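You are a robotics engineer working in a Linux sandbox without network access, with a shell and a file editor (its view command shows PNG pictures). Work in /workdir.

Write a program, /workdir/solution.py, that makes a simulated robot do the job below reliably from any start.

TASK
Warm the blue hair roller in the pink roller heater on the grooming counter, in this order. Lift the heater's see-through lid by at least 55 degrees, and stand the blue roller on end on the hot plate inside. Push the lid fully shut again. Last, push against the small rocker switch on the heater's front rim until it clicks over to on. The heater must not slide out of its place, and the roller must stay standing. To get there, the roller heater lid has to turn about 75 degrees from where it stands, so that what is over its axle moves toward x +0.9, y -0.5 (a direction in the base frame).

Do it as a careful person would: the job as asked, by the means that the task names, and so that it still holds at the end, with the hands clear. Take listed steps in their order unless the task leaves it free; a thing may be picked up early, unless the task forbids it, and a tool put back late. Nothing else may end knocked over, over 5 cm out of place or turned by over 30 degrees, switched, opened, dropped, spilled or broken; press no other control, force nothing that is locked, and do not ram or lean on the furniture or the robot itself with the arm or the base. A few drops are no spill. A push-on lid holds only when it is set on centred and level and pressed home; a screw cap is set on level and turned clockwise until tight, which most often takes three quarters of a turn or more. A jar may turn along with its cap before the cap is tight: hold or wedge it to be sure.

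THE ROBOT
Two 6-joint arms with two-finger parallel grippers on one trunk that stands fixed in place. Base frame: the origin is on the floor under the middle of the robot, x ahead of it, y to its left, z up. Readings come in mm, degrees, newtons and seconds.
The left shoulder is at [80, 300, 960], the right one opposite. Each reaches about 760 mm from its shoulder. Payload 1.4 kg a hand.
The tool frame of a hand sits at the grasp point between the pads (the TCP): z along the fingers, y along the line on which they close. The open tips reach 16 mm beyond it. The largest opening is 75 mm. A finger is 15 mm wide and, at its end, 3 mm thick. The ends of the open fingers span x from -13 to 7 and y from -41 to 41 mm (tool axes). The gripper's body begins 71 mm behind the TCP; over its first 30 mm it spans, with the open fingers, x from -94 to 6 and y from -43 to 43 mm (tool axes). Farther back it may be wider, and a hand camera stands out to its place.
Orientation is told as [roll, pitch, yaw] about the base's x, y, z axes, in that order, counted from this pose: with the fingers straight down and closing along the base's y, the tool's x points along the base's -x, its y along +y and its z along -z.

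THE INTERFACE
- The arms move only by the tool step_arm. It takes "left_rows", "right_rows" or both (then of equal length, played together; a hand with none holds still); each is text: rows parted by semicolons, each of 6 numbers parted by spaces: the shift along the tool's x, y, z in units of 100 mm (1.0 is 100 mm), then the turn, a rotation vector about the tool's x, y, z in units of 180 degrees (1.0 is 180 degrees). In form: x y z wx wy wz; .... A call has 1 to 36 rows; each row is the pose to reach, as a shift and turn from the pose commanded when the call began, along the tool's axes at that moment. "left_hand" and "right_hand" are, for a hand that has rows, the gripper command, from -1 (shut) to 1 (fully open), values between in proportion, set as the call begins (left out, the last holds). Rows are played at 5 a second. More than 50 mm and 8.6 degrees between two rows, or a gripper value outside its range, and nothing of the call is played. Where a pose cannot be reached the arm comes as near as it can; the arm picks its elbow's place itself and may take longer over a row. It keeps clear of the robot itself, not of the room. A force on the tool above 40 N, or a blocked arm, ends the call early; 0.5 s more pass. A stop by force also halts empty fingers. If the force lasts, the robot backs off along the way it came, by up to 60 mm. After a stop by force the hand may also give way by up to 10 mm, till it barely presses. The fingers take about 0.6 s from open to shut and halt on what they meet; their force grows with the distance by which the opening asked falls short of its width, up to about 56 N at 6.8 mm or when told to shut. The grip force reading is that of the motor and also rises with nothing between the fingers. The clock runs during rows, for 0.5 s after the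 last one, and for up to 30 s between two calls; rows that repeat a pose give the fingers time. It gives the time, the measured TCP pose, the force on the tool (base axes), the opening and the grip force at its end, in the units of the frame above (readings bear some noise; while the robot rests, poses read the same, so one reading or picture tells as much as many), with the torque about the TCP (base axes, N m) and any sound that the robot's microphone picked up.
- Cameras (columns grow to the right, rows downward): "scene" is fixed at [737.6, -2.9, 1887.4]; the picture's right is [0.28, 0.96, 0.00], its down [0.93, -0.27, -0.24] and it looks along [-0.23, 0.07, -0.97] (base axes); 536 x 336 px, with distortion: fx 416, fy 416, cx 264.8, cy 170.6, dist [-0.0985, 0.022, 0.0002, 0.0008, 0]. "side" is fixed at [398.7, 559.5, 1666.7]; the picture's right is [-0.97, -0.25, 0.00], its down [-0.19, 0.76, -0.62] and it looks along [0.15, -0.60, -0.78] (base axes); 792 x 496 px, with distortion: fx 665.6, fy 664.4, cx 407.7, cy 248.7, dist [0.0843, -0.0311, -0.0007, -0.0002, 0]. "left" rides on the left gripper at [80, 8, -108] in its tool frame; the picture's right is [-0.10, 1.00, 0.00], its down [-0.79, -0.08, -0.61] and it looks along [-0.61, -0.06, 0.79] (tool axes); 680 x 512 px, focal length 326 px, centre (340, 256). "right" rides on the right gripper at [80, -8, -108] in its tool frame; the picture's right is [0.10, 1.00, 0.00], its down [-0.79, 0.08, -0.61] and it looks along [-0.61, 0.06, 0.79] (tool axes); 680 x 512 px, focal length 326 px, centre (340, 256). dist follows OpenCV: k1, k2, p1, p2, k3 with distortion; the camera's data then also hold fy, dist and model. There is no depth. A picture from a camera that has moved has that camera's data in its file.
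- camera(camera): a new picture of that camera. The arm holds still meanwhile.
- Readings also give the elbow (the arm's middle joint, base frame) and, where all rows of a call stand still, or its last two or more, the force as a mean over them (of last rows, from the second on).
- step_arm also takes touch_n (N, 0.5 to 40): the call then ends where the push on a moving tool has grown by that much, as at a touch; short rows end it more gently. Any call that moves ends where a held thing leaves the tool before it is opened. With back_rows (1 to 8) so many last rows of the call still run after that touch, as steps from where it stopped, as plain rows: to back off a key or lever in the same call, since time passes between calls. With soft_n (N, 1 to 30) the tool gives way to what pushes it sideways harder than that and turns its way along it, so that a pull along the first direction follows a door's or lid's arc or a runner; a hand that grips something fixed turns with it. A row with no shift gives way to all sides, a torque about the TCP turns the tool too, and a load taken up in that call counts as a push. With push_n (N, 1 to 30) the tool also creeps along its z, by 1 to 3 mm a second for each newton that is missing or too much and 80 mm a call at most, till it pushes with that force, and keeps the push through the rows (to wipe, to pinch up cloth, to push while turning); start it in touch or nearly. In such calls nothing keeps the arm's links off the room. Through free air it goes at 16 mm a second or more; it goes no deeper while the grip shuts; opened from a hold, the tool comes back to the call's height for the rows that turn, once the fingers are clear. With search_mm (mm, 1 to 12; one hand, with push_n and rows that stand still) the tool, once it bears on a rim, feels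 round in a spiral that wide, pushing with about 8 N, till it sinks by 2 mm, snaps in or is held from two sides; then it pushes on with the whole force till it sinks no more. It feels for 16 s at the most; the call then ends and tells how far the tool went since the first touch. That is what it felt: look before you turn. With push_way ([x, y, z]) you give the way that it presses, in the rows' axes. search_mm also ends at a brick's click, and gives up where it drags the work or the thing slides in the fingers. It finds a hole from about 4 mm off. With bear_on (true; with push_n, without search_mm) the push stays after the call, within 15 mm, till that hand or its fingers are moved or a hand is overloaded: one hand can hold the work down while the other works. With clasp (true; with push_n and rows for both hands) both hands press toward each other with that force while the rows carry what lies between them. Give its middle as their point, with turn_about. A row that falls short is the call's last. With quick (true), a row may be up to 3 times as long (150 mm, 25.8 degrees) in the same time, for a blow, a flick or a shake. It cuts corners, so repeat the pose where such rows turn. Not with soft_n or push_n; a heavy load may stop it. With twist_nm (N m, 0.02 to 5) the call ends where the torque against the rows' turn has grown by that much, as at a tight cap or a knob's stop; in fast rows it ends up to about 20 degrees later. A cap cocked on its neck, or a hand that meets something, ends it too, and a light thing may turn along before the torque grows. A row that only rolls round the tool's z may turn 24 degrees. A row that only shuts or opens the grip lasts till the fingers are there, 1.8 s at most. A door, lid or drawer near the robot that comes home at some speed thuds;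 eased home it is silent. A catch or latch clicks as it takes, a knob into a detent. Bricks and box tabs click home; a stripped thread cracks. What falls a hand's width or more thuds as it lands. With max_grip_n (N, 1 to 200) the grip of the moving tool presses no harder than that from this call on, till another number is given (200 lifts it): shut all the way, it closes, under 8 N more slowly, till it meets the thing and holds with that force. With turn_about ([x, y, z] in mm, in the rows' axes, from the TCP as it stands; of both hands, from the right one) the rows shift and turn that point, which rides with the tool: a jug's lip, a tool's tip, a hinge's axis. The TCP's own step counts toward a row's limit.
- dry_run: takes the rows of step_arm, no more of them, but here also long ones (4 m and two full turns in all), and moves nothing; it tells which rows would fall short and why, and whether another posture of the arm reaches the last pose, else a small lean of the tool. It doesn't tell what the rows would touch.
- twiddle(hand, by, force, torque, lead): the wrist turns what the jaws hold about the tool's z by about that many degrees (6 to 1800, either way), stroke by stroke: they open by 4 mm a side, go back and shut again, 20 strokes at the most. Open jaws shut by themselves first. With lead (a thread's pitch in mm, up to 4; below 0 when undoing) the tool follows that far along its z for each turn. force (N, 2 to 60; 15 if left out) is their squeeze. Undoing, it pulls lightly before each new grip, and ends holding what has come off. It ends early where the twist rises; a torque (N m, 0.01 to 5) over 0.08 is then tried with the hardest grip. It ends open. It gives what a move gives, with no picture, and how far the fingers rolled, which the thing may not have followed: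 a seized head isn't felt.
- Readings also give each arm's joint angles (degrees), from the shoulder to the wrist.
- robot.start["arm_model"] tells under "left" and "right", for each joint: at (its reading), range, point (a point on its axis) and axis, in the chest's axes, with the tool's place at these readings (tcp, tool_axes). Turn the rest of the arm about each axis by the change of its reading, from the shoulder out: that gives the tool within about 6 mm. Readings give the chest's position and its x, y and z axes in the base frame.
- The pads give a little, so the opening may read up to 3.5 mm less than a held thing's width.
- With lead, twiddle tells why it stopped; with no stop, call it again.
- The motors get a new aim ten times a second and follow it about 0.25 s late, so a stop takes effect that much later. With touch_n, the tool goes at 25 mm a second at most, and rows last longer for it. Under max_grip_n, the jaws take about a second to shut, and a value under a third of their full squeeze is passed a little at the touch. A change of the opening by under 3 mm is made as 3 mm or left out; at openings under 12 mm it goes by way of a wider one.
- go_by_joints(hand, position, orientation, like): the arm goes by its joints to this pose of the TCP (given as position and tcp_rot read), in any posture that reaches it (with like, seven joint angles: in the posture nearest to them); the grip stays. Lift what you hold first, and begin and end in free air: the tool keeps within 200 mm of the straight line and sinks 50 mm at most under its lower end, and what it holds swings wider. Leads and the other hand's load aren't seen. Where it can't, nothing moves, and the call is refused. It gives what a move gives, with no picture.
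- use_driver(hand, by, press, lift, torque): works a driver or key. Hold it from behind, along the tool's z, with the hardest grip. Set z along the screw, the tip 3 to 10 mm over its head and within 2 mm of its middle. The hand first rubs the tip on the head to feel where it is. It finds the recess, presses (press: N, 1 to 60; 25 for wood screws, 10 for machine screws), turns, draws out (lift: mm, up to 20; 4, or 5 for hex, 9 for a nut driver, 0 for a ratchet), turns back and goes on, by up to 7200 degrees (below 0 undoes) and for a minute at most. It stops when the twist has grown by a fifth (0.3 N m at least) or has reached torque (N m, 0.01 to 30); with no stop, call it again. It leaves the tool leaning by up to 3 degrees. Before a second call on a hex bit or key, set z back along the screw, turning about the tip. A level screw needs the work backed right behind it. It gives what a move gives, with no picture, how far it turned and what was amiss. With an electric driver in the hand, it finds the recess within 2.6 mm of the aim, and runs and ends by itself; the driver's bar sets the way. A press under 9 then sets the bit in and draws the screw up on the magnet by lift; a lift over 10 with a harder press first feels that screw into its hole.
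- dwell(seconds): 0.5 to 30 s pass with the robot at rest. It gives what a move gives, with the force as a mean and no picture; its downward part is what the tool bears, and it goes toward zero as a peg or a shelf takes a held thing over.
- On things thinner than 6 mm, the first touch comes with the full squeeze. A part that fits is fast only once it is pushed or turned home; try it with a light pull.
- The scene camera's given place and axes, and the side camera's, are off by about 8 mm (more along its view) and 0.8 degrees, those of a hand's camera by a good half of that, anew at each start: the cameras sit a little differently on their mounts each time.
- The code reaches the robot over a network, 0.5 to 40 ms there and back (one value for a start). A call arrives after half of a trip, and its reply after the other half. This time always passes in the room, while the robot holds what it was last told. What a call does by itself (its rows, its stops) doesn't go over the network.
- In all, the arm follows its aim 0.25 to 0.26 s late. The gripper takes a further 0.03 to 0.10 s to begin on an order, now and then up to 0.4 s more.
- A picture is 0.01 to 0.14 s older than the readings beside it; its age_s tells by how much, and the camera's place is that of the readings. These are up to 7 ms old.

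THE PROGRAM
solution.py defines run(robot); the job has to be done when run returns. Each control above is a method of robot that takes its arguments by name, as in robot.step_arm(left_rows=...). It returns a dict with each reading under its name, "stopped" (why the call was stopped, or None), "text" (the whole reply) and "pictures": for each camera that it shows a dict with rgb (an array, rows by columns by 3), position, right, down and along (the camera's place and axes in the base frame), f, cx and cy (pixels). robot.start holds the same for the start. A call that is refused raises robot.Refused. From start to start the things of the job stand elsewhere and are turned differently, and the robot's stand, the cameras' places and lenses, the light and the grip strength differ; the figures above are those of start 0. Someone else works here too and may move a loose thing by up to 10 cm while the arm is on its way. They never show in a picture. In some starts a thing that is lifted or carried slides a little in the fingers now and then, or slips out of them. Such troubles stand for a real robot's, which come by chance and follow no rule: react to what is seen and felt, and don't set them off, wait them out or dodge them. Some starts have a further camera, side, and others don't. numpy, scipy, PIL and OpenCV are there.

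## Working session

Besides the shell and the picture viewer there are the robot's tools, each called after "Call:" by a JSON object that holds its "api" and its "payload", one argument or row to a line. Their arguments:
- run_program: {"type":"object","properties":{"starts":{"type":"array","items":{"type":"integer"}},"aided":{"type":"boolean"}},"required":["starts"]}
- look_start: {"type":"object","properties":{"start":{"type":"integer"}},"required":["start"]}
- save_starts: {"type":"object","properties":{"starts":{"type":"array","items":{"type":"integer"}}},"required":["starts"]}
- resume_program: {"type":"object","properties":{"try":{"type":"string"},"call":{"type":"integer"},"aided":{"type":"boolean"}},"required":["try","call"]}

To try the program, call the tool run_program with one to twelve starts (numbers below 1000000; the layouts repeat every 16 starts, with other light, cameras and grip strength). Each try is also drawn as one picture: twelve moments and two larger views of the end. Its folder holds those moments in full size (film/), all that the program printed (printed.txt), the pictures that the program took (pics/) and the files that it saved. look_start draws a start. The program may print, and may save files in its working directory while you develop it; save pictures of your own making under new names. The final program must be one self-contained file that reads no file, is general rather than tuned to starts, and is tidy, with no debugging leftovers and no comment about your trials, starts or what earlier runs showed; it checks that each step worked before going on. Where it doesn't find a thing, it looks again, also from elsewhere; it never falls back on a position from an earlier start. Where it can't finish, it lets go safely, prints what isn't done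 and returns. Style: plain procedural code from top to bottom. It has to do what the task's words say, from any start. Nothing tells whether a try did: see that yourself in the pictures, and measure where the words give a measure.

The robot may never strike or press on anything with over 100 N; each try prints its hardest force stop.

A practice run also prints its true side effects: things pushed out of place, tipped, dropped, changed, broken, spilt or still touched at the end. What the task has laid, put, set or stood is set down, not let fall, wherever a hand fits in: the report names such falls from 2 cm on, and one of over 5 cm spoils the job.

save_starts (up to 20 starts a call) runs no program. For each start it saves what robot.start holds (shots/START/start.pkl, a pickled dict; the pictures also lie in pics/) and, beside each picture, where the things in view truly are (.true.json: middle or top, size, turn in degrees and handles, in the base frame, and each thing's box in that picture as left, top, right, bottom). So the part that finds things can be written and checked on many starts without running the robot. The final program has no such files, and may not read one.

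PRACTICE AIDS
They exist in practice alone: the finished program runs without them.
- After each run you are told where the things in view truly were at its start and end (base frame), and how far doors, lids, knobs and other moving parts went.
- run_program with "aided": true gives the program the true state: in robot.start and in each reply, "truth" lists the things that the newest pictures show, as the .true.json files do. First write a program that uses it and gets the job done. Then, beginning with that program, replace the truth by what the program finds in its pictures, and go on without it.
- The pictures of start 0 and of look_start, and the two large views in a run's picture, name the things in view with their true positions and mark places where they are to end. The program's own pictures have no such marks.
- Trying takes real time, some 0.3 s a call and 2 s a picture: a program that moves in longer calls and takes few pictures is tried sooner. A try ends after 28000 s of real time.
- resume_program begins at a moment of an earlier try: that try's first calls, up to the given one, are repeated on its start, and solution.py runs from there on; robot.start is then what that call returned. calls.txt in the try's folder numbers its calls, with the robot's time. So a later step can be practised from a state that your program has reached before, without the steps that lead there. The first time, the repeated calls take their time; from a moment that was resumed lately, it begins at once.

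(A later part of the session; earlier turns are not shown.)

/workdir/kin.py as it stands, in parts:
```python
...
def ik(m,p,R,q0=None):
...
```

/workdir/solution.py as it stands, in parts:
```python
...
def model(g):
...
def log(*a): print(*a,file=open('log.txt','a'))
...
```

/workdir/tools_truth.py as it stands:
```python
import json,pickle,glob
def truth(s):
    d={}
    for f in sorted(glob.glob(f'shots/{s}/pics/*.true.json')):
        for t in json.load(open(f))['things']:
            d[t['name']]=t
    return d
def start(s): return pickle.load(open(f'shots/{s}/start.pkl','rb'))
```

View /workdir/v/a.png

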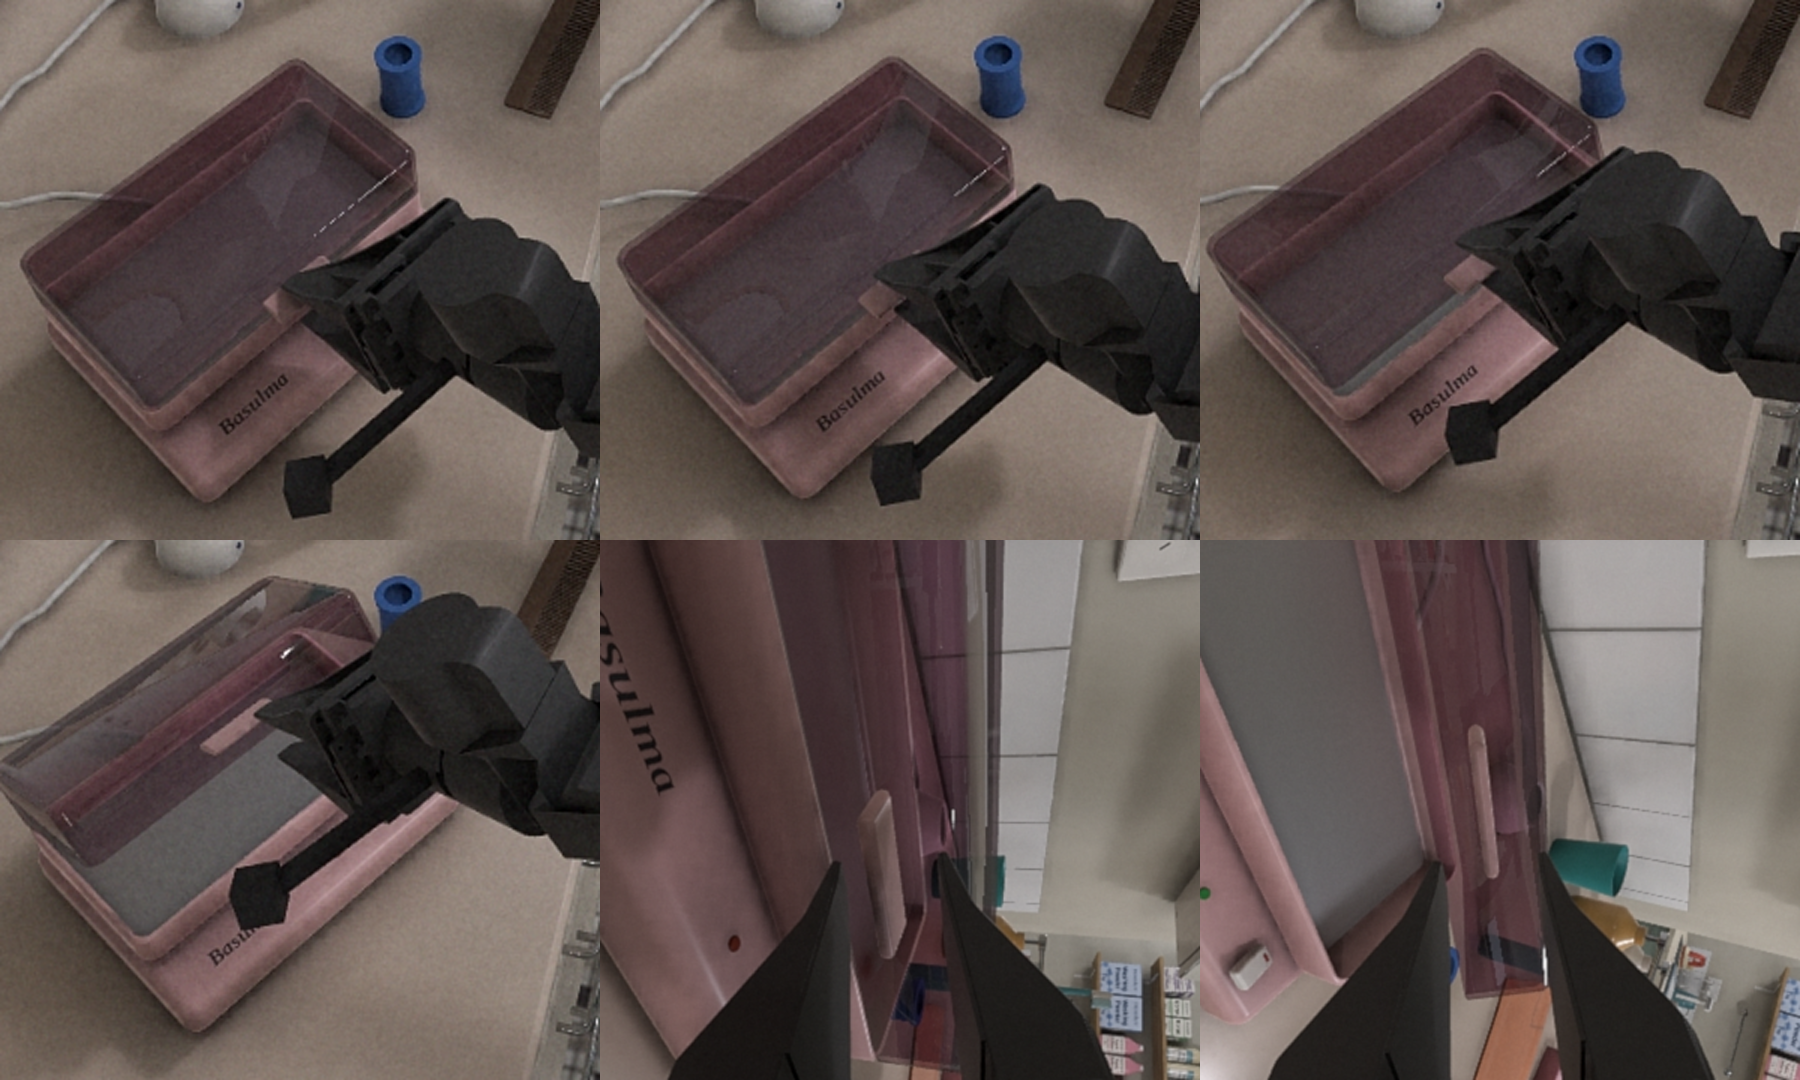

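```bash
mkdir -p /workdir/src; cd /workdir; cat > src/a_head.py <<'E'
"""Warm the blue hair roller in the pink roller heater.

The left hand works the lid and the switch, the right hand carries the roller.
Lengths are in mm and poses are 4 x 4 matrices. Goals are given in the heater's
frame: origin on the counter under its middle, x toward its hinge, y to the left,
z up. A fixed camera finds the heater. Before each fine move the hand's own camera
is fitted to the heater's outline, which tells where that hand truly is.
"""
import itertools

import cv2
import numpy as np
from scipy.ndimage import map_coordinates
from scipy.optimize import least_squares
from scipy.spatial.transform import Rotation

COUNTER_Z = 850.0
UP = np.array([0.0, 0.0, 1.0])
FINGERS_DOWN = np.diag([-1.0, 1.0, -1.0])

# The heater's parts as boxes: low corner, high corner, edge radius.
BASE = ((-85, -120, 0), (85, 120, 35), 10.7)
TRAY = ((-42, -115.7, 35), (82.5, 115.7, 66.4), 11.6)
LID = ((-42, -115.7, 66.4), (82.5, 115.7, 134), 4.0)
TAB = ((-61, -25.3, 84.7), (-40, 25.3, 89.3), 2.0)
ROCKER = ((-75.8, -91.7, 35.5), (-53.6, -78.7, 41.8), 2.0)
PLATE = ((-36.3, -108, 35), (75.7, 108, 39), 0.0)
TRAY_WALL = 4.0
HINGE = np.array([84.2, 0.0, 66.0])
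ROCKER_PIVOT = np.array([-64.7, -85.2, 35.0])
ROCKER_OFF, ROCKER_ON = 12.0, -12.0
LAMPS = (((-64.4, -40.0, 35.3), -1), ((-64.4, -19.9, 35.3), 1))

ROLLER_RADIUS, ROLLER_HEIGHT = 18.0, 57.0

# A finger's outline as its camera sees it (tool axes, y from its inner face).
FINGER = np.array([[-41.7, 0, -36], [-9.1, 0, 12.9], [7.5, 0, 12.3],
                   [7.5, 2.3, 12.3], [7.5, 6.4, -14], [7.5, 18.9, -44]])
FULL_OPENING = 75.0


class Unfinished(Exception):
    """A step could not be done."""


# ---------------------------------------------------------------- geometry

def pose(position=(0, 0, 0), axes=None):
    matrix = np.eye(4)
    matrix[:3, 3] = position
    if axes is not None:
        matrix[:3, :3] = axes
    return matrix


def turn(axis, degrees):
    return Rotation.from_euler(axis, degrees, degrees=True).as_matrix()


def apply(matrix, points):
    return np.asarray(points, float) @ matrix[:3, :3].T + matrix[:3, 3]


def unit(vectors):
    return vectors / np.maximum(np.linalg.norm(vectors, axis=-1, keepdims=True), 1e-9)


def aim(heading, pitch, roll=0.0):
    """Tool axes for fingers that point along a heading, pitch degrees below level."""
    return turn("z", heading) @ turn("y", pitch - 90) @ FINGERS_DOWN @ turn("z", roll)


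def tool_pose(point, axes, tool_point=(0, 0, 0)):
    """The pose with these axes that puts a point of the tool at the given point."""
    return pose(np.asarray(point, float) - axes @ np.asarray(tool_point, float), axes)


def nudged(matrix, change, about):
    """The pose shifted by change[:3] and turned by change[3:6] about a point."""
    axes = Rotation.from_rotvec(change[3:6]).as_matrix()
    return pose(about + change[:3] - axes @ about, axes) @ matrix


def apart(first, second):
    """Distance and angle between two poses."""
    angle = Rotation.from_matrix(first[:3, :3].T @ second[:3, :3]).magnitude()
    return np.linalg.norm(first[:3, 3] - second[:3, 3]), np.degrees(angle)


def swung(pivot, degrees):
    """The motion of a part that turns about an axle along the heater's y."""
    axes = turn("y", degrees)
    return pose(pivot - axes @ pivot, axes)


def hidden_by(box, eye, points, motion=np.eye(4)):
    """Whether the lines of sight through the points meet the box."""
    back = np.linalg.inv(motion)
    eye, points = apply(back, eye), apply(back, points)
    ends = [(np.array(corner) - eye) / (points - eye + 1e-9) for corner in box[:2]]
    return np.minimum(*ends).max(1) < np.maximum(*ends).min(1)

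E
cat > src/b_vision.py <<'E'

# ---------------------------------------------------------------- pictures

def camera_pose(picture):
    axes = np.column_stack([picture[key] for key in ("right", "down", "along")])
    return pose(picture["position"], Rotation.from_matrix(axes).as_matrix())


def project(picture, camera, points):
    seen = (np.asarray(points, float) - camera[:3, 3]) @ camera[:3, :3]
    depth = np.maximum(seen[..., 2], 1.0)
    x, y = seen[..., 0] / depth, seen[..., 1] / depth
    if "dist" in picture:
        k1, k2, p1, p2, k3 = picture["dist"]
        r2 = np.minimum(x * x + y * y, 1.5)
        scale = 1 + r2 * (k1 + r2 * (k2 + r2 * k3))
        x, y = (x * scale + 2 * p1 * x * y + p2 * (r2 + 2 * x * x),
                y * scale + 2 * p2 * x * y + p1 * (r2 + 2 * y * y))
    return np.stack([picture["f"] * x + picture["cx"],
                     picture.get("fy", picture["f"]) * y + picture["cy"]], -1)


def sight_lines(picture, camera, pixels):
    lens = np.array([[picture["f"], 0, picture["cx"]],
                     [0, picture.get("fy", picture["f"]), picture["cy"]], [0, 0, 1.0]])
    flat = cv2.undistortPoints(np.asarray(pixels, float).reshape(-1, 1, 2), lens,
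                               np.array(picture.get("dist", [0] * 5), float))[:, 0]
    return unit(np.c_[flat, np.ones(len(flat))] @ camera[:3, :3].T)


def at_height(picture, camera, pixels, height):
    lines = sight_lines(picture, camera, pixels)
    return camera[:3, 3] + lines * ((height - camera[2, 3]) / np.minimum(lines[:, 2:], -1e-3))


def sample(image, pixels, outside=0.0):
    return map_coordinates(image, [pixels[..., 1], pixels[..., 0]], order=1, cval=outside)


def colour_maps(picture):
    """Colour measures that hardly depend on the light, and what is free to be seen."""
    level = np.log(cv2.GaussianBlur(picture["rgb"].astype(np.float32), (0, 0), 0.8) + 8)
    red, green, blue = level[..., 0], level[..., 1], level[..., 2]
    pink = red + blue - 2 * green
    pink -= np.percentile(pink, 25)
    blueness = blue - np.maximum(red, green)
    blueness -= np.median(blueness)
    light = level.mean(2)
    robot = ((light < np.median(light[:300]) - 0.55) & (cv2.GaussianBlur(pink, (0, 0), 2) < 0.2)
             & (blueness < 0.4)).astype(np.uint8)
    robot = cv2.morphologyEx(robot, cv2.MORPH_OPEN, np.ones((5, 5), np.uint8))
    covered = robot | cv2.erode((blueness > 0.45).astype(np.uint8), np.ones((3, 3), np.uint8))
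    free = 1 - cv2.dilate(covered, np.ones((9, 9), np.uint8))
    return {"pink": pink, "red": red, "blue": blueness, "teal": green - red, "light": light,
            "robot": robot, "free": free.astype(np.float32)}


def peak_offsets(steps, strength):
    """Where each row of strength peaks, finer than the steps, and how high."""
    rows = np.arange(len(strength))
    best = (strength * (1 - 0.3 * (steps / steps[-1]) ** 2)).argmax(1)
    inner = np.clip(best, 1, len(steps) - 2)
    before, peak, after = (strength[rows, inner + k] for k in (-1, 0, 1))
    shift = 0.5 * (before - after) / np.minimum(before - 2 * peak + after, -1e-6)
    sound = (best == inner) & (before > 0) & (after > 0)
    return steps[inner] + np.clip(shift, -1, 1) * (steps[1] - steps[0]), peak * sound


def fit_mount(picture, tool, opening):
    """The hand camera's true pose on its tool, from the outline of the fingers."""
    points, ways = [], []
    for side in (1, -1):
        corners = (FINGER + [0, opening / 2, 0]) * [1, side, 1]
        for start, end, count in zip(corners, corners[1:], (14, 4, 4, 8, 14)):
            points.extend(np.linspace(start, end, count + 4)[2:-2])
            ways.extend([unit(end - start) * side] * count)
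    points, ways = np.array(points), np.array(ways)
    light = np.sqrt(cv2.GaussianBlur(picture["rgb"].astype(np.float32).mean(2), (0, 0), 0.7))
    told = np.linalg.inv(tool) @ camera_pose(picture)
    spread = np.array([4, 4, 4, 0.005, 0.005, 0.005])
    change = np.zeros(6)
    for width in (32, 16, 8, 5, 3):
        camera = nudged(told, change, told[:3, 3])
        pixels = project(picture, camera, points)
        normals = unit(project(picture, camera, points + ways) - pixels)[:, ::-1] * [1, -1]
        steps = np.arange(-width, width + 0.1, 0.5)
        across = pixels[:, None] + steps[None, :, None] * normals[:, None]
        offsets, strength = peak_offsets(steps, sample(light, across + normals[:, None])
                                         - sample(light, across - normals[:, None]))
        found, good = pixels + offsets[:, None] * normals, strength > 0.6

        def misfit(trial):
            off = project(picture, nudged(told, trial, told[:3, 3]), points) - found
            return np.r_[(off * normals).sum(1) * good / 0.7, trial / spread]

        change = least_squares(misfit, change, loss="soft_l1", x_scale=spread).x
    matched = good & (np.abs(misfit(change)[:-6]) < 1.5)
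    return nudged(told, change, told[:3, 3]) if matched.mean() > 0.7 else None


# ---------------------------------------------------------------- the heater's outline

# How the picture changes across an edge, from the part outward.
PINK_FALLS, PINK_RISES, LIGHT_FALLS = 0, 1, 2


def box_outline(box, eye, motion=np.eye(4), spacing=4.0, upright_only=False):
    """Points on the outline of a rounded box seen from eye, with outward normals."""
    radius = box[2]
    low, high = np.array(box[0], float) + radius, np.array(box[1], float) - radius
    if upright_only:
        low[2], high[2] = box[0][2] + 2, box[1][2] - 2
    eye = apply(np.linalg.inv(motion), eye)
    points, normals = [np.zeros((0, 3))], [np.zeros((0, 3))]
    for along in ((2,) if upright_only else (0, 1, 2)):
        others = [(along + 1) % 3, (along + 2) % 3]
        for signs in itertools.product((-1, 1), repeat=2):
            start = low.copy()
            start[others] = np.where(np.array(signs) > 0, high[others], low[others])
            end = start.copy()
            end[along] = high[along]
            facing = (eye - start)[others] * signs > 0
            if facing[0] != facing[1]:
                normal = unit(np.cross(end - start, start - eye))
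                normal *= np.sign(normal[others] @ signs)
                points.append(spaced(start, end, spacing) + radius * normal)
                normals.append(np.tile(normal, (len(points[-1]), 1)))
    return apply(motion, np.vstack(points)), np.vstack(normals) @ motion[:3, :3].T


def spaced(start, end, spacing):
    count = int(np.linalg.norm(end - start) / spacing) + 1
    return start + np.outer((np.arange(count) + 0.5) / count, end - start)


def top_edges(box, eye, near, inset=0.0):
    """Points on the near or the far top edges of a box, with normals that point up."""
    low, high = np.array(box[0], float) + inset, np.array(box[1], float) - inset
    points, normals = [np.zeros((0, 3))], [np.zeros((0, 3))]
    for across, sign in itertools.product((0, 1), (-1, 1)):
        start, end = low + 12, high - 12
        start[2] = end[2] = box[1][2]
        start[across] = end[across] = (high if sign > 0 else low)[across]
        if (eye - start)[across] * sign * (1 if near else -1) > 15:
            normal = unit(np.cross(end - start, start - eye))
            points.append(spaced(start, end, 4.0))
            normals.append(np.tile(normal * np.sign(normal[2]), (len(points[-1]), 1)))
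    return np.vstack(points), np.vstack(normals)


def heater_outline(eye, lid_angle, rocker_angle, from_afar=False):
    """The heater's edges that show from eye: points, outward normals and kinds."""
    lid = swung(HINGE, lid_angle)
    parts = []

    def add(edges, kind, shown):
        points, normals = edges
        keep = shown(points + 3 * normals)
        parts.append((points[keep], normals[keep], np.full(keep.sum(), kind)))

    def behind(box, points, motion=np.eye(4)):
        return hidden_by(box, eye, points, motion)

    add(box_outline(BASE, eye), PINK_FALLS, lambda p: ~behind(TRAY, p) & ~behind(LID, p, lid))
    add(box_outline(TRAY, eye, upright_only=True), PINK_FALLS,
        lambda p: ~behind(BASE, p) & ((lid_angle < 5) | ~behind(LID, p, lid)))
    add(box_outline(ROCKER, eye, swung(ROCKER_PIVOT, rocker_angle), 2.0), PINK_RISES,
        lambda p: (behind(BASE, p) | behind(TRAY, p)) & (eye[0] < 0) & (p[:, 2] > 33))
    if lid_angle < 5:
        front_wall = (TRAY[0], (TRAY[0][0] + 1, TRAY[1][1], TRAY[1][2]))
        add(top_edges(TRAY, eye, near=True), LIGHT_FALLS, lambda p: ~behind(TAB, p))
        add(box_outline(TAB, eye, lid, 2.0), LIGHT_FALLS,
            lambda p: behind(LID, p, lid) & ~behind(front_wall, p))
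    else:
        opening = (np.add(TRAY[0], (8, 8, 30)), np.add(TRAY[1], (-8, -8, 0)))
        add(top_edges(TRAY, eye, near=True, inset=TRAY_WALL), PINK_FALLS,
            lambda p: behind(PLATE, p))
        add(top_edges(PLATE, eye, near=False), PINK_RISES, lambda p: behind(opening, p))
        add(top_edges(TRAY, eye, near=False), PINK_FALLS,
            lambda p: ~behind(LID, p, lid) & ~behind(BASE, p))
    if from_afar:
        add(box_outline(LID, eye, lid), PINK_FALLS, lambda p: ~behind(BASE, p) & ~behind(TRAY, p))
    return tuple(np.concatenate(column) for column in zip(*parts))


def outline_in_picture(picture, camera, points, normals):
    """Pixels of outline points and the outline's normals there."""
    pixels = project(picture, camera, points)
    along = unit(np.cross(normals, points - camera[:3, 3]))
    across = unit(project(picture, camera, points + along) - pixels)[:, ::-1] * [1, -1]
    outward = project(picture, camera, points + normals) - pixels
    return pixels, across * np.sign((outward * across).sum(1))[:, None]


def match_edges(picture, maps, camera, outline, width):
    """Looks for the outline within width pixels; gives the points, pixels and normals
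    of what was found, and how many points were free to be seen."""
    points, normals, kinds = outline
    pixels, across = outline_in_picture(picture, camera, points, normals)
    steps = np.arange(-width - 3, width + 3.1, 0.5)
    strips = (pixels[:, None, None] + steps[:, None, None] * across[:, None, None]
              + np.arange(-2, 3)[:, None] * (across[:, ::-1] * [1, -1])[:, None, None])
    pink, red, free = (sample(maps[key], strips).mean(2) for key in ("pink", "red", "free"))
    kinds = kinds[:, None]
    level = np.where(kinds == LIGHT_FALLS, red, np.where(kinds == PINK_RISES, -pink, pink))
    beside_pink = np.where(kinds == PINK_RISES, pink[:, 12:], pink[:, :-12]) > 0.15
    clear = np.minimum(free[:, 3:-9], free[:, 9:-3]) > 0.99
    offsets, strength = peak_offsets(steps[6:-6],
                                     (level[:, 3:-9] - level[:, 9:-3]) * beside_pink * clear)
    good = strength > 0.06
    found = pixels + offsets[:, None] * across
    return points[good], found[good], across[good], clear[:, clear.shape[1] // 2].sum()


def match_lamps(picture, maps, camera, width):
    """Looks for the green and the red lamp; gives them in the form of match_edges."""
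    points, found, across = [], [], []
    size = 2 * width + 5
    for lamp, sign in LAMPS:
        x, y = np.round(project(picture, camera, lamp)).astype(int)
        window = np.s_[max(y - size, 0):max(y + size + 1, 0), max(x - size, 0):max(x + size + 1, 0)]
        patch, free = maps["pink"][window], maps["free"][window]
        if patch.shape != (2 * size + 1, 2 * size + 1) or not free[size, size]:
            continue
        patch = sign * (patch - np.median(patch)) * free
        labels = cv2.connectedComponents((patch > patch.max() / 2).astype(np.uint8))[1]
        spot = np.argwhere(labels == labels.flat[patch.argmax()])
        if patch.max() > 0.2 and len(spot) < 150:
            points += [lamp] * 10
            found += [spot.mean(0)[::-1] + [x - size, y - size]] * 10
            across += [(1, 0), (0, 1)] * 5
    return np.reshape(points, (-1, 3)), np.reshape(found, (-1, 2)), np.reshape(across, (-1, 2))


def best_guesses(picture, maps, camera, about, outline, guesses, count):
    """Those of many small camera motions that lay the outline best on the picture's edges."""
    points, normals, kinds = outline
    across = outline_in_picture(picture, camera, points, normals)[1]
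    across[kinds == PINK_RISES] *= -1
    blur = picture["f"] / 110 if "dist" not in picture else 1.5
    pink = cv2.GaussianBlur(((maps["pink"] > 0.17) & (maps["pink"] < 0.9)).astype(np.float32),
                            (0, 0), blur)
    slopes = []
    for key in ("pink", "red"):
        slope = np.dstack(np.gradient(cv2.GaussianBlur(maps[key], (0, 0), blur))[::-1])
        weight = np.minimum(2 * pink, 1) * maps["free"] / np.sqrt((slope ** 2).sum(2) + 0.015 ** 2)
        slopes.append(np.pad(slope * weight[..., None], ((1, 1), (1, 1), (0, 0))))
    moved = about + np.einsum("kji,knj->kni", Rotation.from_rotvec(guesses[:, 3:]).as_matrix(),
                              points - about - guesses[:, None, :3])
    pixels = project(picture, camera, moved)
    x, y = (np.clip(np.round(pixels[..., k]) + 1, 0, slopes[0].shape[1 - k] - 1).astype(int)
            for k in (0, 1))
    agree = -(np.array(slopes)[(kinds == LIGHT_FALLS).astype(int), y, x] * across).sum(2)
    score = (np.maximum(agree, 0) ** 2).sum(1)
    best = []
    for _ in range(count):
        index = score.argmax()
        best.append(guesses[index])
        score[np.median(np.abs(pixels - pixels[index]).max(2), axis=1) < 4 * blur] = -1
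    return best


def fit_heater(picture, maps, camera, about, spread, outline_from, guesses=None):
    """The motion of the camera about a point that explains the heater in the picture.
    Gives the motion, its standard deviations, and the count and share of matched edges."""
    starts = [np.zeros(6)]
    if guesses is not None:
        starts = best_guesses(picture, maps, camera, about, outline_from(camera[:3, 3]), guesses, 4)
    best = (np.zeros(6), spread, 0, 0.0)
    for change in starts:
        for width in ((6, 4, 3, 3) if "dist" in picture else (14, 10, 8, 5, 3, 3)):
            now = nudged(camera, change, about)
            *edges, in_view = match_edges(picture, maps, now, outline_from(now[:3, 3]), width)
            points, found, across = (np.concatenate(pair) for pair in
                                     zip(edges, match_lamps(picture, maps, now, width)))

            def pixel_misfit(trial):
                off = project(picture, nudged(camera, trial, about), points) - found
                return (off * across).sum(1)

            def misfit(trial):
                off = pixel_misfit(trial) / (width / 4)
                return np.r_[0.5 * np.sign(off) * np.sqrt(np.log1p(off ** 2)), trial / spread]

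            result = least_squares(misfit, change, x_scale=spread)
            change = result.x
        matched = np.abs(pixel_misfit(change)) < 1.2
        if matched.sum() > best[2]:
            doubt = np.sqrt(np.diag(np.linalg.inv(result.jac.T @ result.jac)))
            best = (change, doubt, matched.sum(), matched[:len(edges[0])].sum() / max(in_view, 1))
    return best

E
cat > src/c_arm.py <<'E'

# ---------------------------------------------------------------- arms

def take_reply(job, reply):
    for name, hand in job["hands"].items():
        hand["read"] = pose(reply[name + "_position"],
                            turn("xyz", reply[name + "_tcp_rot"]) @ FINGERS_DOWN)
        hand["opening"] = reply[name + "_width"]
    return reply


def arm_sizes(model, chest):
    """Link lengths and offsets of an arm from the robot's model of it."""
    joints, axes = np.array(model["point"]), np.array(model["tool_axes"])
    tcp = np.array(model["tcp"])
    return {"foot": joints[0, :2] + chest[:2], "shoulder_z": joints[1, 2] + chest[2],
            "shoulder_out": np.linalg.norm((joints[1] - joints[0])[:2]),
            "upper": np.linalg.norm(joints[3] - joints[1]),
            "fore": np.linalg.norm(joints[4] - joints[3]),
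            "wrist": (joints[5] - joints[4]) @ axes[2],
            "tcp": np.array([(tcp - joints[6]) @ axes[0], 0, (tcp - joints[5]) @ axes[2]])}


def true_pose(job, hand):
    """Where the tool truly is, in the heater's frame."""
    read = np.linalg.inv(job["heater"]) @ hand["read"]
    return nudged(read, hand["error"], read[:3, 3])


def as_read(job, hand, goal):
    """What the readings will be when the tool is truly at the goal."""
    return job["heater"] @ nudged(goal, -hand["error"], goal[:3, 3])


def slack(job, hand, goal):
    """How far the goal is within the arm's reach (mm; a wrist degree counts as 3)."""
    arm, goal = hand["arm"], as_read(job, hand, goal)
    fingers, wrist = goal[:3, 2], apply(goal, -arm["tcp"])
    out = np.append(unit(wrist[:2] - arm["foot"]), 0)
    link = unit(np.array([fingers @ out, fingers[2]]))
    span = np.array([np.linalg.norm(wrist[:2] - arm["foot"]) - arm["shoulder_out"],
                     wrist[2] - arm["shoulder_z"]]) - arm["wrist"] * link
    length = np.linalg.norm(span)
    bend = np.arccos(np.clip((length ** 2 + arm["fore"] ** 2 - arm["upper"] ** 2)
                             / (2 * length * arm["fore"]), -1, 1))
    wrist_pitch = np.degrees(np.arctan2(span[1], span[0]) - bend - np.arctan2(link[1], link[0]))
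    unrolled_x = link[1] * out - link[0] * UP
    roll = np.degrees(np.arccos(np.clip(unrolled_x @ goal[:3, 0], -1, 1)))
    return min(arm["upper"] + arm["fore"] - length,
               3 * (88 - abs(wrist_pitch + 13.5)), 3 * (118 - roll))


def heading_to(job, hand, point):
    """The heading, in the heater's frame, from the arm's foot to a point."""
    way = np.asarray(point)[:2] - arm_foot(job, hand)
    return np.degrees(np.arctan2(way[1], way[0]))


def arm_foot(job, hand):
    return apply(np.linalg.inv(job["heater"]), np.append(hand["arm"]["foot"], 0))[:2]


def command(job, hand, aims, step=30.0, opening=None, rest=2, **options):
    """Leads the commanded pose through the aims (base frame) in straight lines."""
    path = [hand["aim"]]
    for end in aims:
        start = path[-1]
        distance, angle = apart(start, end)
        count = int(max(distance / step, angle / (step / 4.5))) + 1
        spin = Rotation.from_matrix(start[:3, :3].T @ end[:3, :3]).as_rotvec()
        path += [pose(start[:3, 3] + share * (end - start)[:3, 3],
                      start[:3, :3] @ Rotation.from_rotvec(share * spin).as_matrix())
                 for share in np.arange(1, count + 1) / count]
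    path = path[1:] + path[-1:] * rest
    if opening is not None:
        options[hand["name"] + "_hand"] = float(np.clip(2 * opening / FULL_OPENING - 1, -1, 1))
    for first in range(0, len(path), 25):
        part = path[first:first + 25]
        rows = []
        for aim_now in part:
            change = np.linalg.inv(hand["aim"]) @ aim_now
            spin = Rotation.from_matrix(change[:3, :3]).as_rotvec()
            rows.append(" ".join("%.5f" % v for v in np.r_[change[:3, 3] / 100, spin / np.pi]))
        reply = take_reply(job, job["robot"].step_arm(**{hand["name"] + "_rows": ";".join(rows)},
                                                      **options))
        hand["aim"] = part[-1]
        if reply["stopped"] or "out of reach" in reply["text"]:
            hand["aim"] = hand["read"]
            return False
    return True


def move(job, hand, *goals, **options):
    """Moves the tool through true goals."""
    return command(job, hand, [as_read(job, hand, goal) for goal in goals], **options)


def shift(job, hand, by, **options):
    """Shifts the commanded pose along the heater's axes."""
    return command(job, hand, [pose(job["heater"][:3, :3] @ by) @ hand["aim"]], **options)


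def settle(job, hand, goal, within=1.5, tries=5):
    """Takes out what the soft joints fall short of the goal."""
    for _ in range(tries):
        short = (goal - true_pose(job, hand))[:3, 3]
        if np.linalg.norm(short) < within:
            break
        shift(job, hand, short * min(0.8, 8 / np.linalg.norm(short)), step=10, rest=1)


def take_picture(job, name):
    return job["robot"].camera(camera=name)["pictures"][name]


def hand_view(job, hand):
    picture = take_picture(job, hand["name"])
    return picture, colour_maps(picture)


def register(job, hand, view=None, afresh=False):
    """Fits the hand's camera to the heater, to learn where the hand truly is."""
    picture, maps = view or hand_view(job, hand)
    tool = true_pose(job, hand)
    camera, about = tool @ hand["mount"], tool[:3, 3]
    if afresh or hand["registered"] is None:
        spread, wide, roll = np.repeat([15, 0.07], 3), np.arange(-14, 14.1), np.arange(-9, 9.1, 3)
    else:
        distance, angle = apart(hand["registered"], hand["read"])
        spread = np.repeat([2 + distance / 60 + angle / 40, 0.008 + distance / 2e4 + angle / 1e4], 3)
        wide, roll = np.arange(-6, 6.1), np.arange(-2, 2.1, 2)
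    spins = np.radians(list(itertools.product(wide, wide, roll))) @ camera[:3, :3].T
    lever = camera[:3, 3] - about
    guesses = np.c_[lever - Rotation.from_rotvec(spins).apply(lever), spins]
    change, doubt, count, share = fit_heater(
        picture, maps, camera, about, spread,
        lambda eye: heater_outline(eye, job["lid"], job["rocker"]), guesses)
    trace("register", hand["name"], change[:3], np.degrees(change[3:]), "doubt", doubt[:3], count, share)
    if count < 60 or share < 0.5:
        return False
    spin = Rotation.from_rotvec(change[3:]) * Rotation.from_rotvec(hand["error"][3:])
    hand["error"] = np.r_[hand["error"][:3] + change[:3], spin.as_rotvec()]
    hand["registered"] = hand["read"]
    return True


def begin(robot):
    job = {"robot": robot, "heater": np.eye(4), "lid": 0.0, "rocker": ROCKER_OFF, "hands": {}}
    chest = np.array(robot.start["chest position"])
    for name in ("left", "right"):
        job["hands"][name] = {"name": name, "error": np.zeros(6), "registered": None,
                              "arm": arm_sizes(robot.start["arm_model"][name], chest)}
    take_reply(job, robot.start)
    for name, hand in job["hands"].items():
        hand["aim"] = hand["read"]
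        hand["mount"] = fit_mount(robot.start["pictures"][name], hand["read"], hand["opening"])
    return job

E
cat > src/dev.py <<'E'

# ---- dev only
import pickle, sys, traceback
DEV = {"log": [], "truth": {}, "job": None, "n": 0}
def trace(*a):
    f = lambda v: np.round(v, 1).tolist() if isinstance(v, np.ndarray) else (round(float(v), 2) if isinstance(v, (float, np.floating)) else v)
    print("[%d]" % DEV["n"], *[f(v) for v in a], file=open("log.txt", "a"))
def snap():
    j = DEV["job"]
    return None if j is None else pickle.loads(pickle.dumps({k: v for k, v in j.items() if k != "robot"}))
class Spy:
    def __init__(s, r):
        s.r = r; s.start = r.start; s.Refused = r.Refused; s.keep("start", {}, r.start)
    def keep(s, name, kw, rep):
        for t in rep.get("truth") or []: DEV["truth"][t["name"]] = t
        if "left_position" in rep: DEV["last"] = rep
        DEV["log"].append((name, kw, rep, snap()))
        extra = [l for l in rep["text"].split("\n") if l.split(":")[0] not in KNOWN and "joints allow" not in l and "mean force" not in l]
        if extra and name not in ("start", "camera"): trace("   >>", rep["stopped"], extra)
        return rep
    def __getattr__(s, name):
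        def call(**kw):
            DEV["n"] += 1
            return s.keep(name, kw, getattr(s.r, name)(**kw))
        return call
KNOWN = {"t", "chest position", "chest axes"} | {h + "_" + k for h in ("left", "right") for k in ("position", "tcp_rot", "contact_force", "ft_torque", "width", "finger_force", "joint angles", "elbow")}
def state(job, hand, tag=""):
    r = DEV["last"]; T = DEV["truth"]; h = hand["name"]; A = job["heater"][:3, :3].T
    tr = [T["roller heater lid"]["now"], T["roller heater switch"]["now"], T["roller heater"]["centre"], T["roller heater"]["yaw"]] if T else ""
    trace(tag, "t", r["t"], "tcp", true_pose(job, hand)[:3, 3], "lag", A @ (hand["read"] - hand["aim"])[:3, 3], "F", A @ r[h + "_contact_force"], "w", hand["opening"], tr)
_begin = begin
def begin(robot):
    DEV["job"] = _begin(robot); return DEV["job"]
_run = run
def run(robot):
    try: _run(Spy(robot))
    except Exception:
        trace(traceback.format_exc()); raise
    finally: pickle.dump(DEV["log"], open("log.pkl", "wb"))
E
cat > build.py <<'E'
import sys,re,glob
mode=sys.argv[1]
parts=sorted(glob.glob('src/[a-z]_*.py'))
s=''.join(open(f).read() for f in parts)
if mode=='final':
    import ast
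    lines=s.split('\n'); drop=set()
    for n in ast.walk(ast.parse(s)):
        if isinstance(n,ast.Expr) and isinstance(n.value,ast.Call) and getattr(n.value.func,'id','') in('trace','state'):
            drop|=set(range(n.lineno-1,n.end_lineno))
    s='\n'.join(l for i,l in enumerate(lines) if i not in drop).rstrip('\n')+'\n'
else:
    if mode!='dev': s+=open(mode).read()
    s+=open('src/dev.py').read()
open(sys.argv[2] if len(sys.argv)>2 else 'solution.py','w').write(s); compile(s,'x','exec')
E
cat > e2.py <<'E'
def run(robot):
    job=begin(robot); T=DEV['truth']; job['heater']=pose(T['roller heater']['centre'][:2]+[850],turn('z',-30)); L=job['hands']['left']; R=job['hands']['right']
    command(job,L,[pose([420,300,1000],aim(0,70))])
    move(job,L,pose([-150,0,150],aim(0,50))); register(job,L)
    hd=heading_to(job,L,[60,0,0])
    move(job,L,pose([-115,0,130],aim(hd,25,45)),pose([-100,0,100],aim(hd,15,90)),opening=30); register(job,L); state(job,L)
    tip=np.array([0,15,14.]); 
    A=aim(hd,15,90); tip[1]*=-np.sign(A[2,1])
    def goal(th,r=-52,z=82,ph=15):
        return tool_pose(apply(swung(HINGE,th),[r,0,z]),aim(hd,ph,90),tip)
    g=goal(0,-70,74); move(job,L,g,step=10); settle(job,L,g); register(job,L); settle(job,L,g); state(job,L,'pre')
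    g=goal(0,-51,75); shift(job,L,(g-true_pose(job,L))[:3,3],step=6); settle(job,L,g); state(job,L,'in'); take_picture(job,'left')
    prev=g
    for th in (0,3,6,10,15,20,30,40,50,60,65,70,75):
        g=goal(th,-51,85)
        for ph in np.arange(15+th*.3,-8,-1):
            g=goal(th,-51,85,ph)
            if slack(job,L,g)>8: break
        command(job,L,[pose((L['aim']+as_read(job,L,g)-as_read(job,L,prev))[:3,3],as_read(job,L,g)[:3,:3])],step=8,rest=1); prev=g
        take_picture(job,'side' if th in(10,40,75) else 'scene'); state(job,L,'%d ph %.0f sl %.0f'%(th,ph,slack(job,L,g)))
    take_picture(job,'left')
    shift(job,L,np.array([-45,0,0]),step=10); take_picture(job,'left'); state(job,L,'out')
    move(job,L,pose([-100,0,190],aim(0,20,90))); take_picture(job,'left')
    move(job,L,pose([-110,0,190],aim(0,35,0))); take_picture(job,'left')
    move(job,L,pose([-150,0,170],aim(0,45,0))); take_picture(job,'left')
    command(job,L,[pose([420,300,1030],aim(0,60))]); take_picture(job,'scene'); take_picture(job,'side')
    command(job,R,[pose([420,-300,1000],aim(0,70))])
    for p,ph in (([-130,-200,150],55),([-60,-170,130],40),([-40,-130,130],30),([-10,-75,130],25)):
        move(job,R,pose(p,aim(heading_to(job,R,p),ph)),opening=40); take_picture(job,'right')
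    state(job,R,'end')
E
python3 build.py e2.py; python3 - <<'E'
import solution as s, numpy as np
from tools_truth import *
import kin
class Rb: start=start(5)
job=s._begin(Rb); 
for h in job['hands'].values():
    print(h['arm'], h['mount'][:3,3]); m=Rb.start['arm_model'][h['name']]
for p,az,ph,ro in (([500,-300,1000],0,75,0),([740,-200,950],10,30,0),([790,-300,1050],0,8,90),([600,-300,900],0,20,110)):
    q,e=kin.ik(m,np.array(p),kin.aim(az,ph,ro)); print(q.round(0),round(e,1),s.slack(job,h,s.pose(p,s.aim(az,ph,ro))))
E
```

```text
{'foot': array([ 60., 300.]), 'shoulder_z': np.float64(960.3), 'shoulder_out': np.float64(20.000249998437518), 'upper': np.float64(263.9468885969297), 'fore': np.float64(252.25336469510174), 'wrist': np.float64(74.04765), 'tcp': array([ 44.05624,   0.     , 166.26586])} [  81.19622477    8.35329654 -110.42261184]
{'foot': array([  60., -300.]), 'shoulder_z': np.float64(960.3), 'shoulder_out': np.float64(20.000249998437518), 'upper': np.float64(264.0366073104258), 'fore': np.float64(252.20317206569786), 'wrist': np.float64(74.02014000000001), 'tcp': array([ 43.99402,   0.     , 166.35464])} [  84.10165627   -8.95624022 -105.72496781]
[ 0. 37.  0. 50. 78. 90.  0.] 0.0 -51.40579584904735
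[ 8. 60.  0. 39. 20. 88. -1.] 0.0 12.78374785300258
[ -4.  57.   0.  51. -10.  86.  89.] 0.0 26.806218416431534
[ -6.  35.   0. 125. -50.  84. 108.] 0.0 30.417578713541417
```

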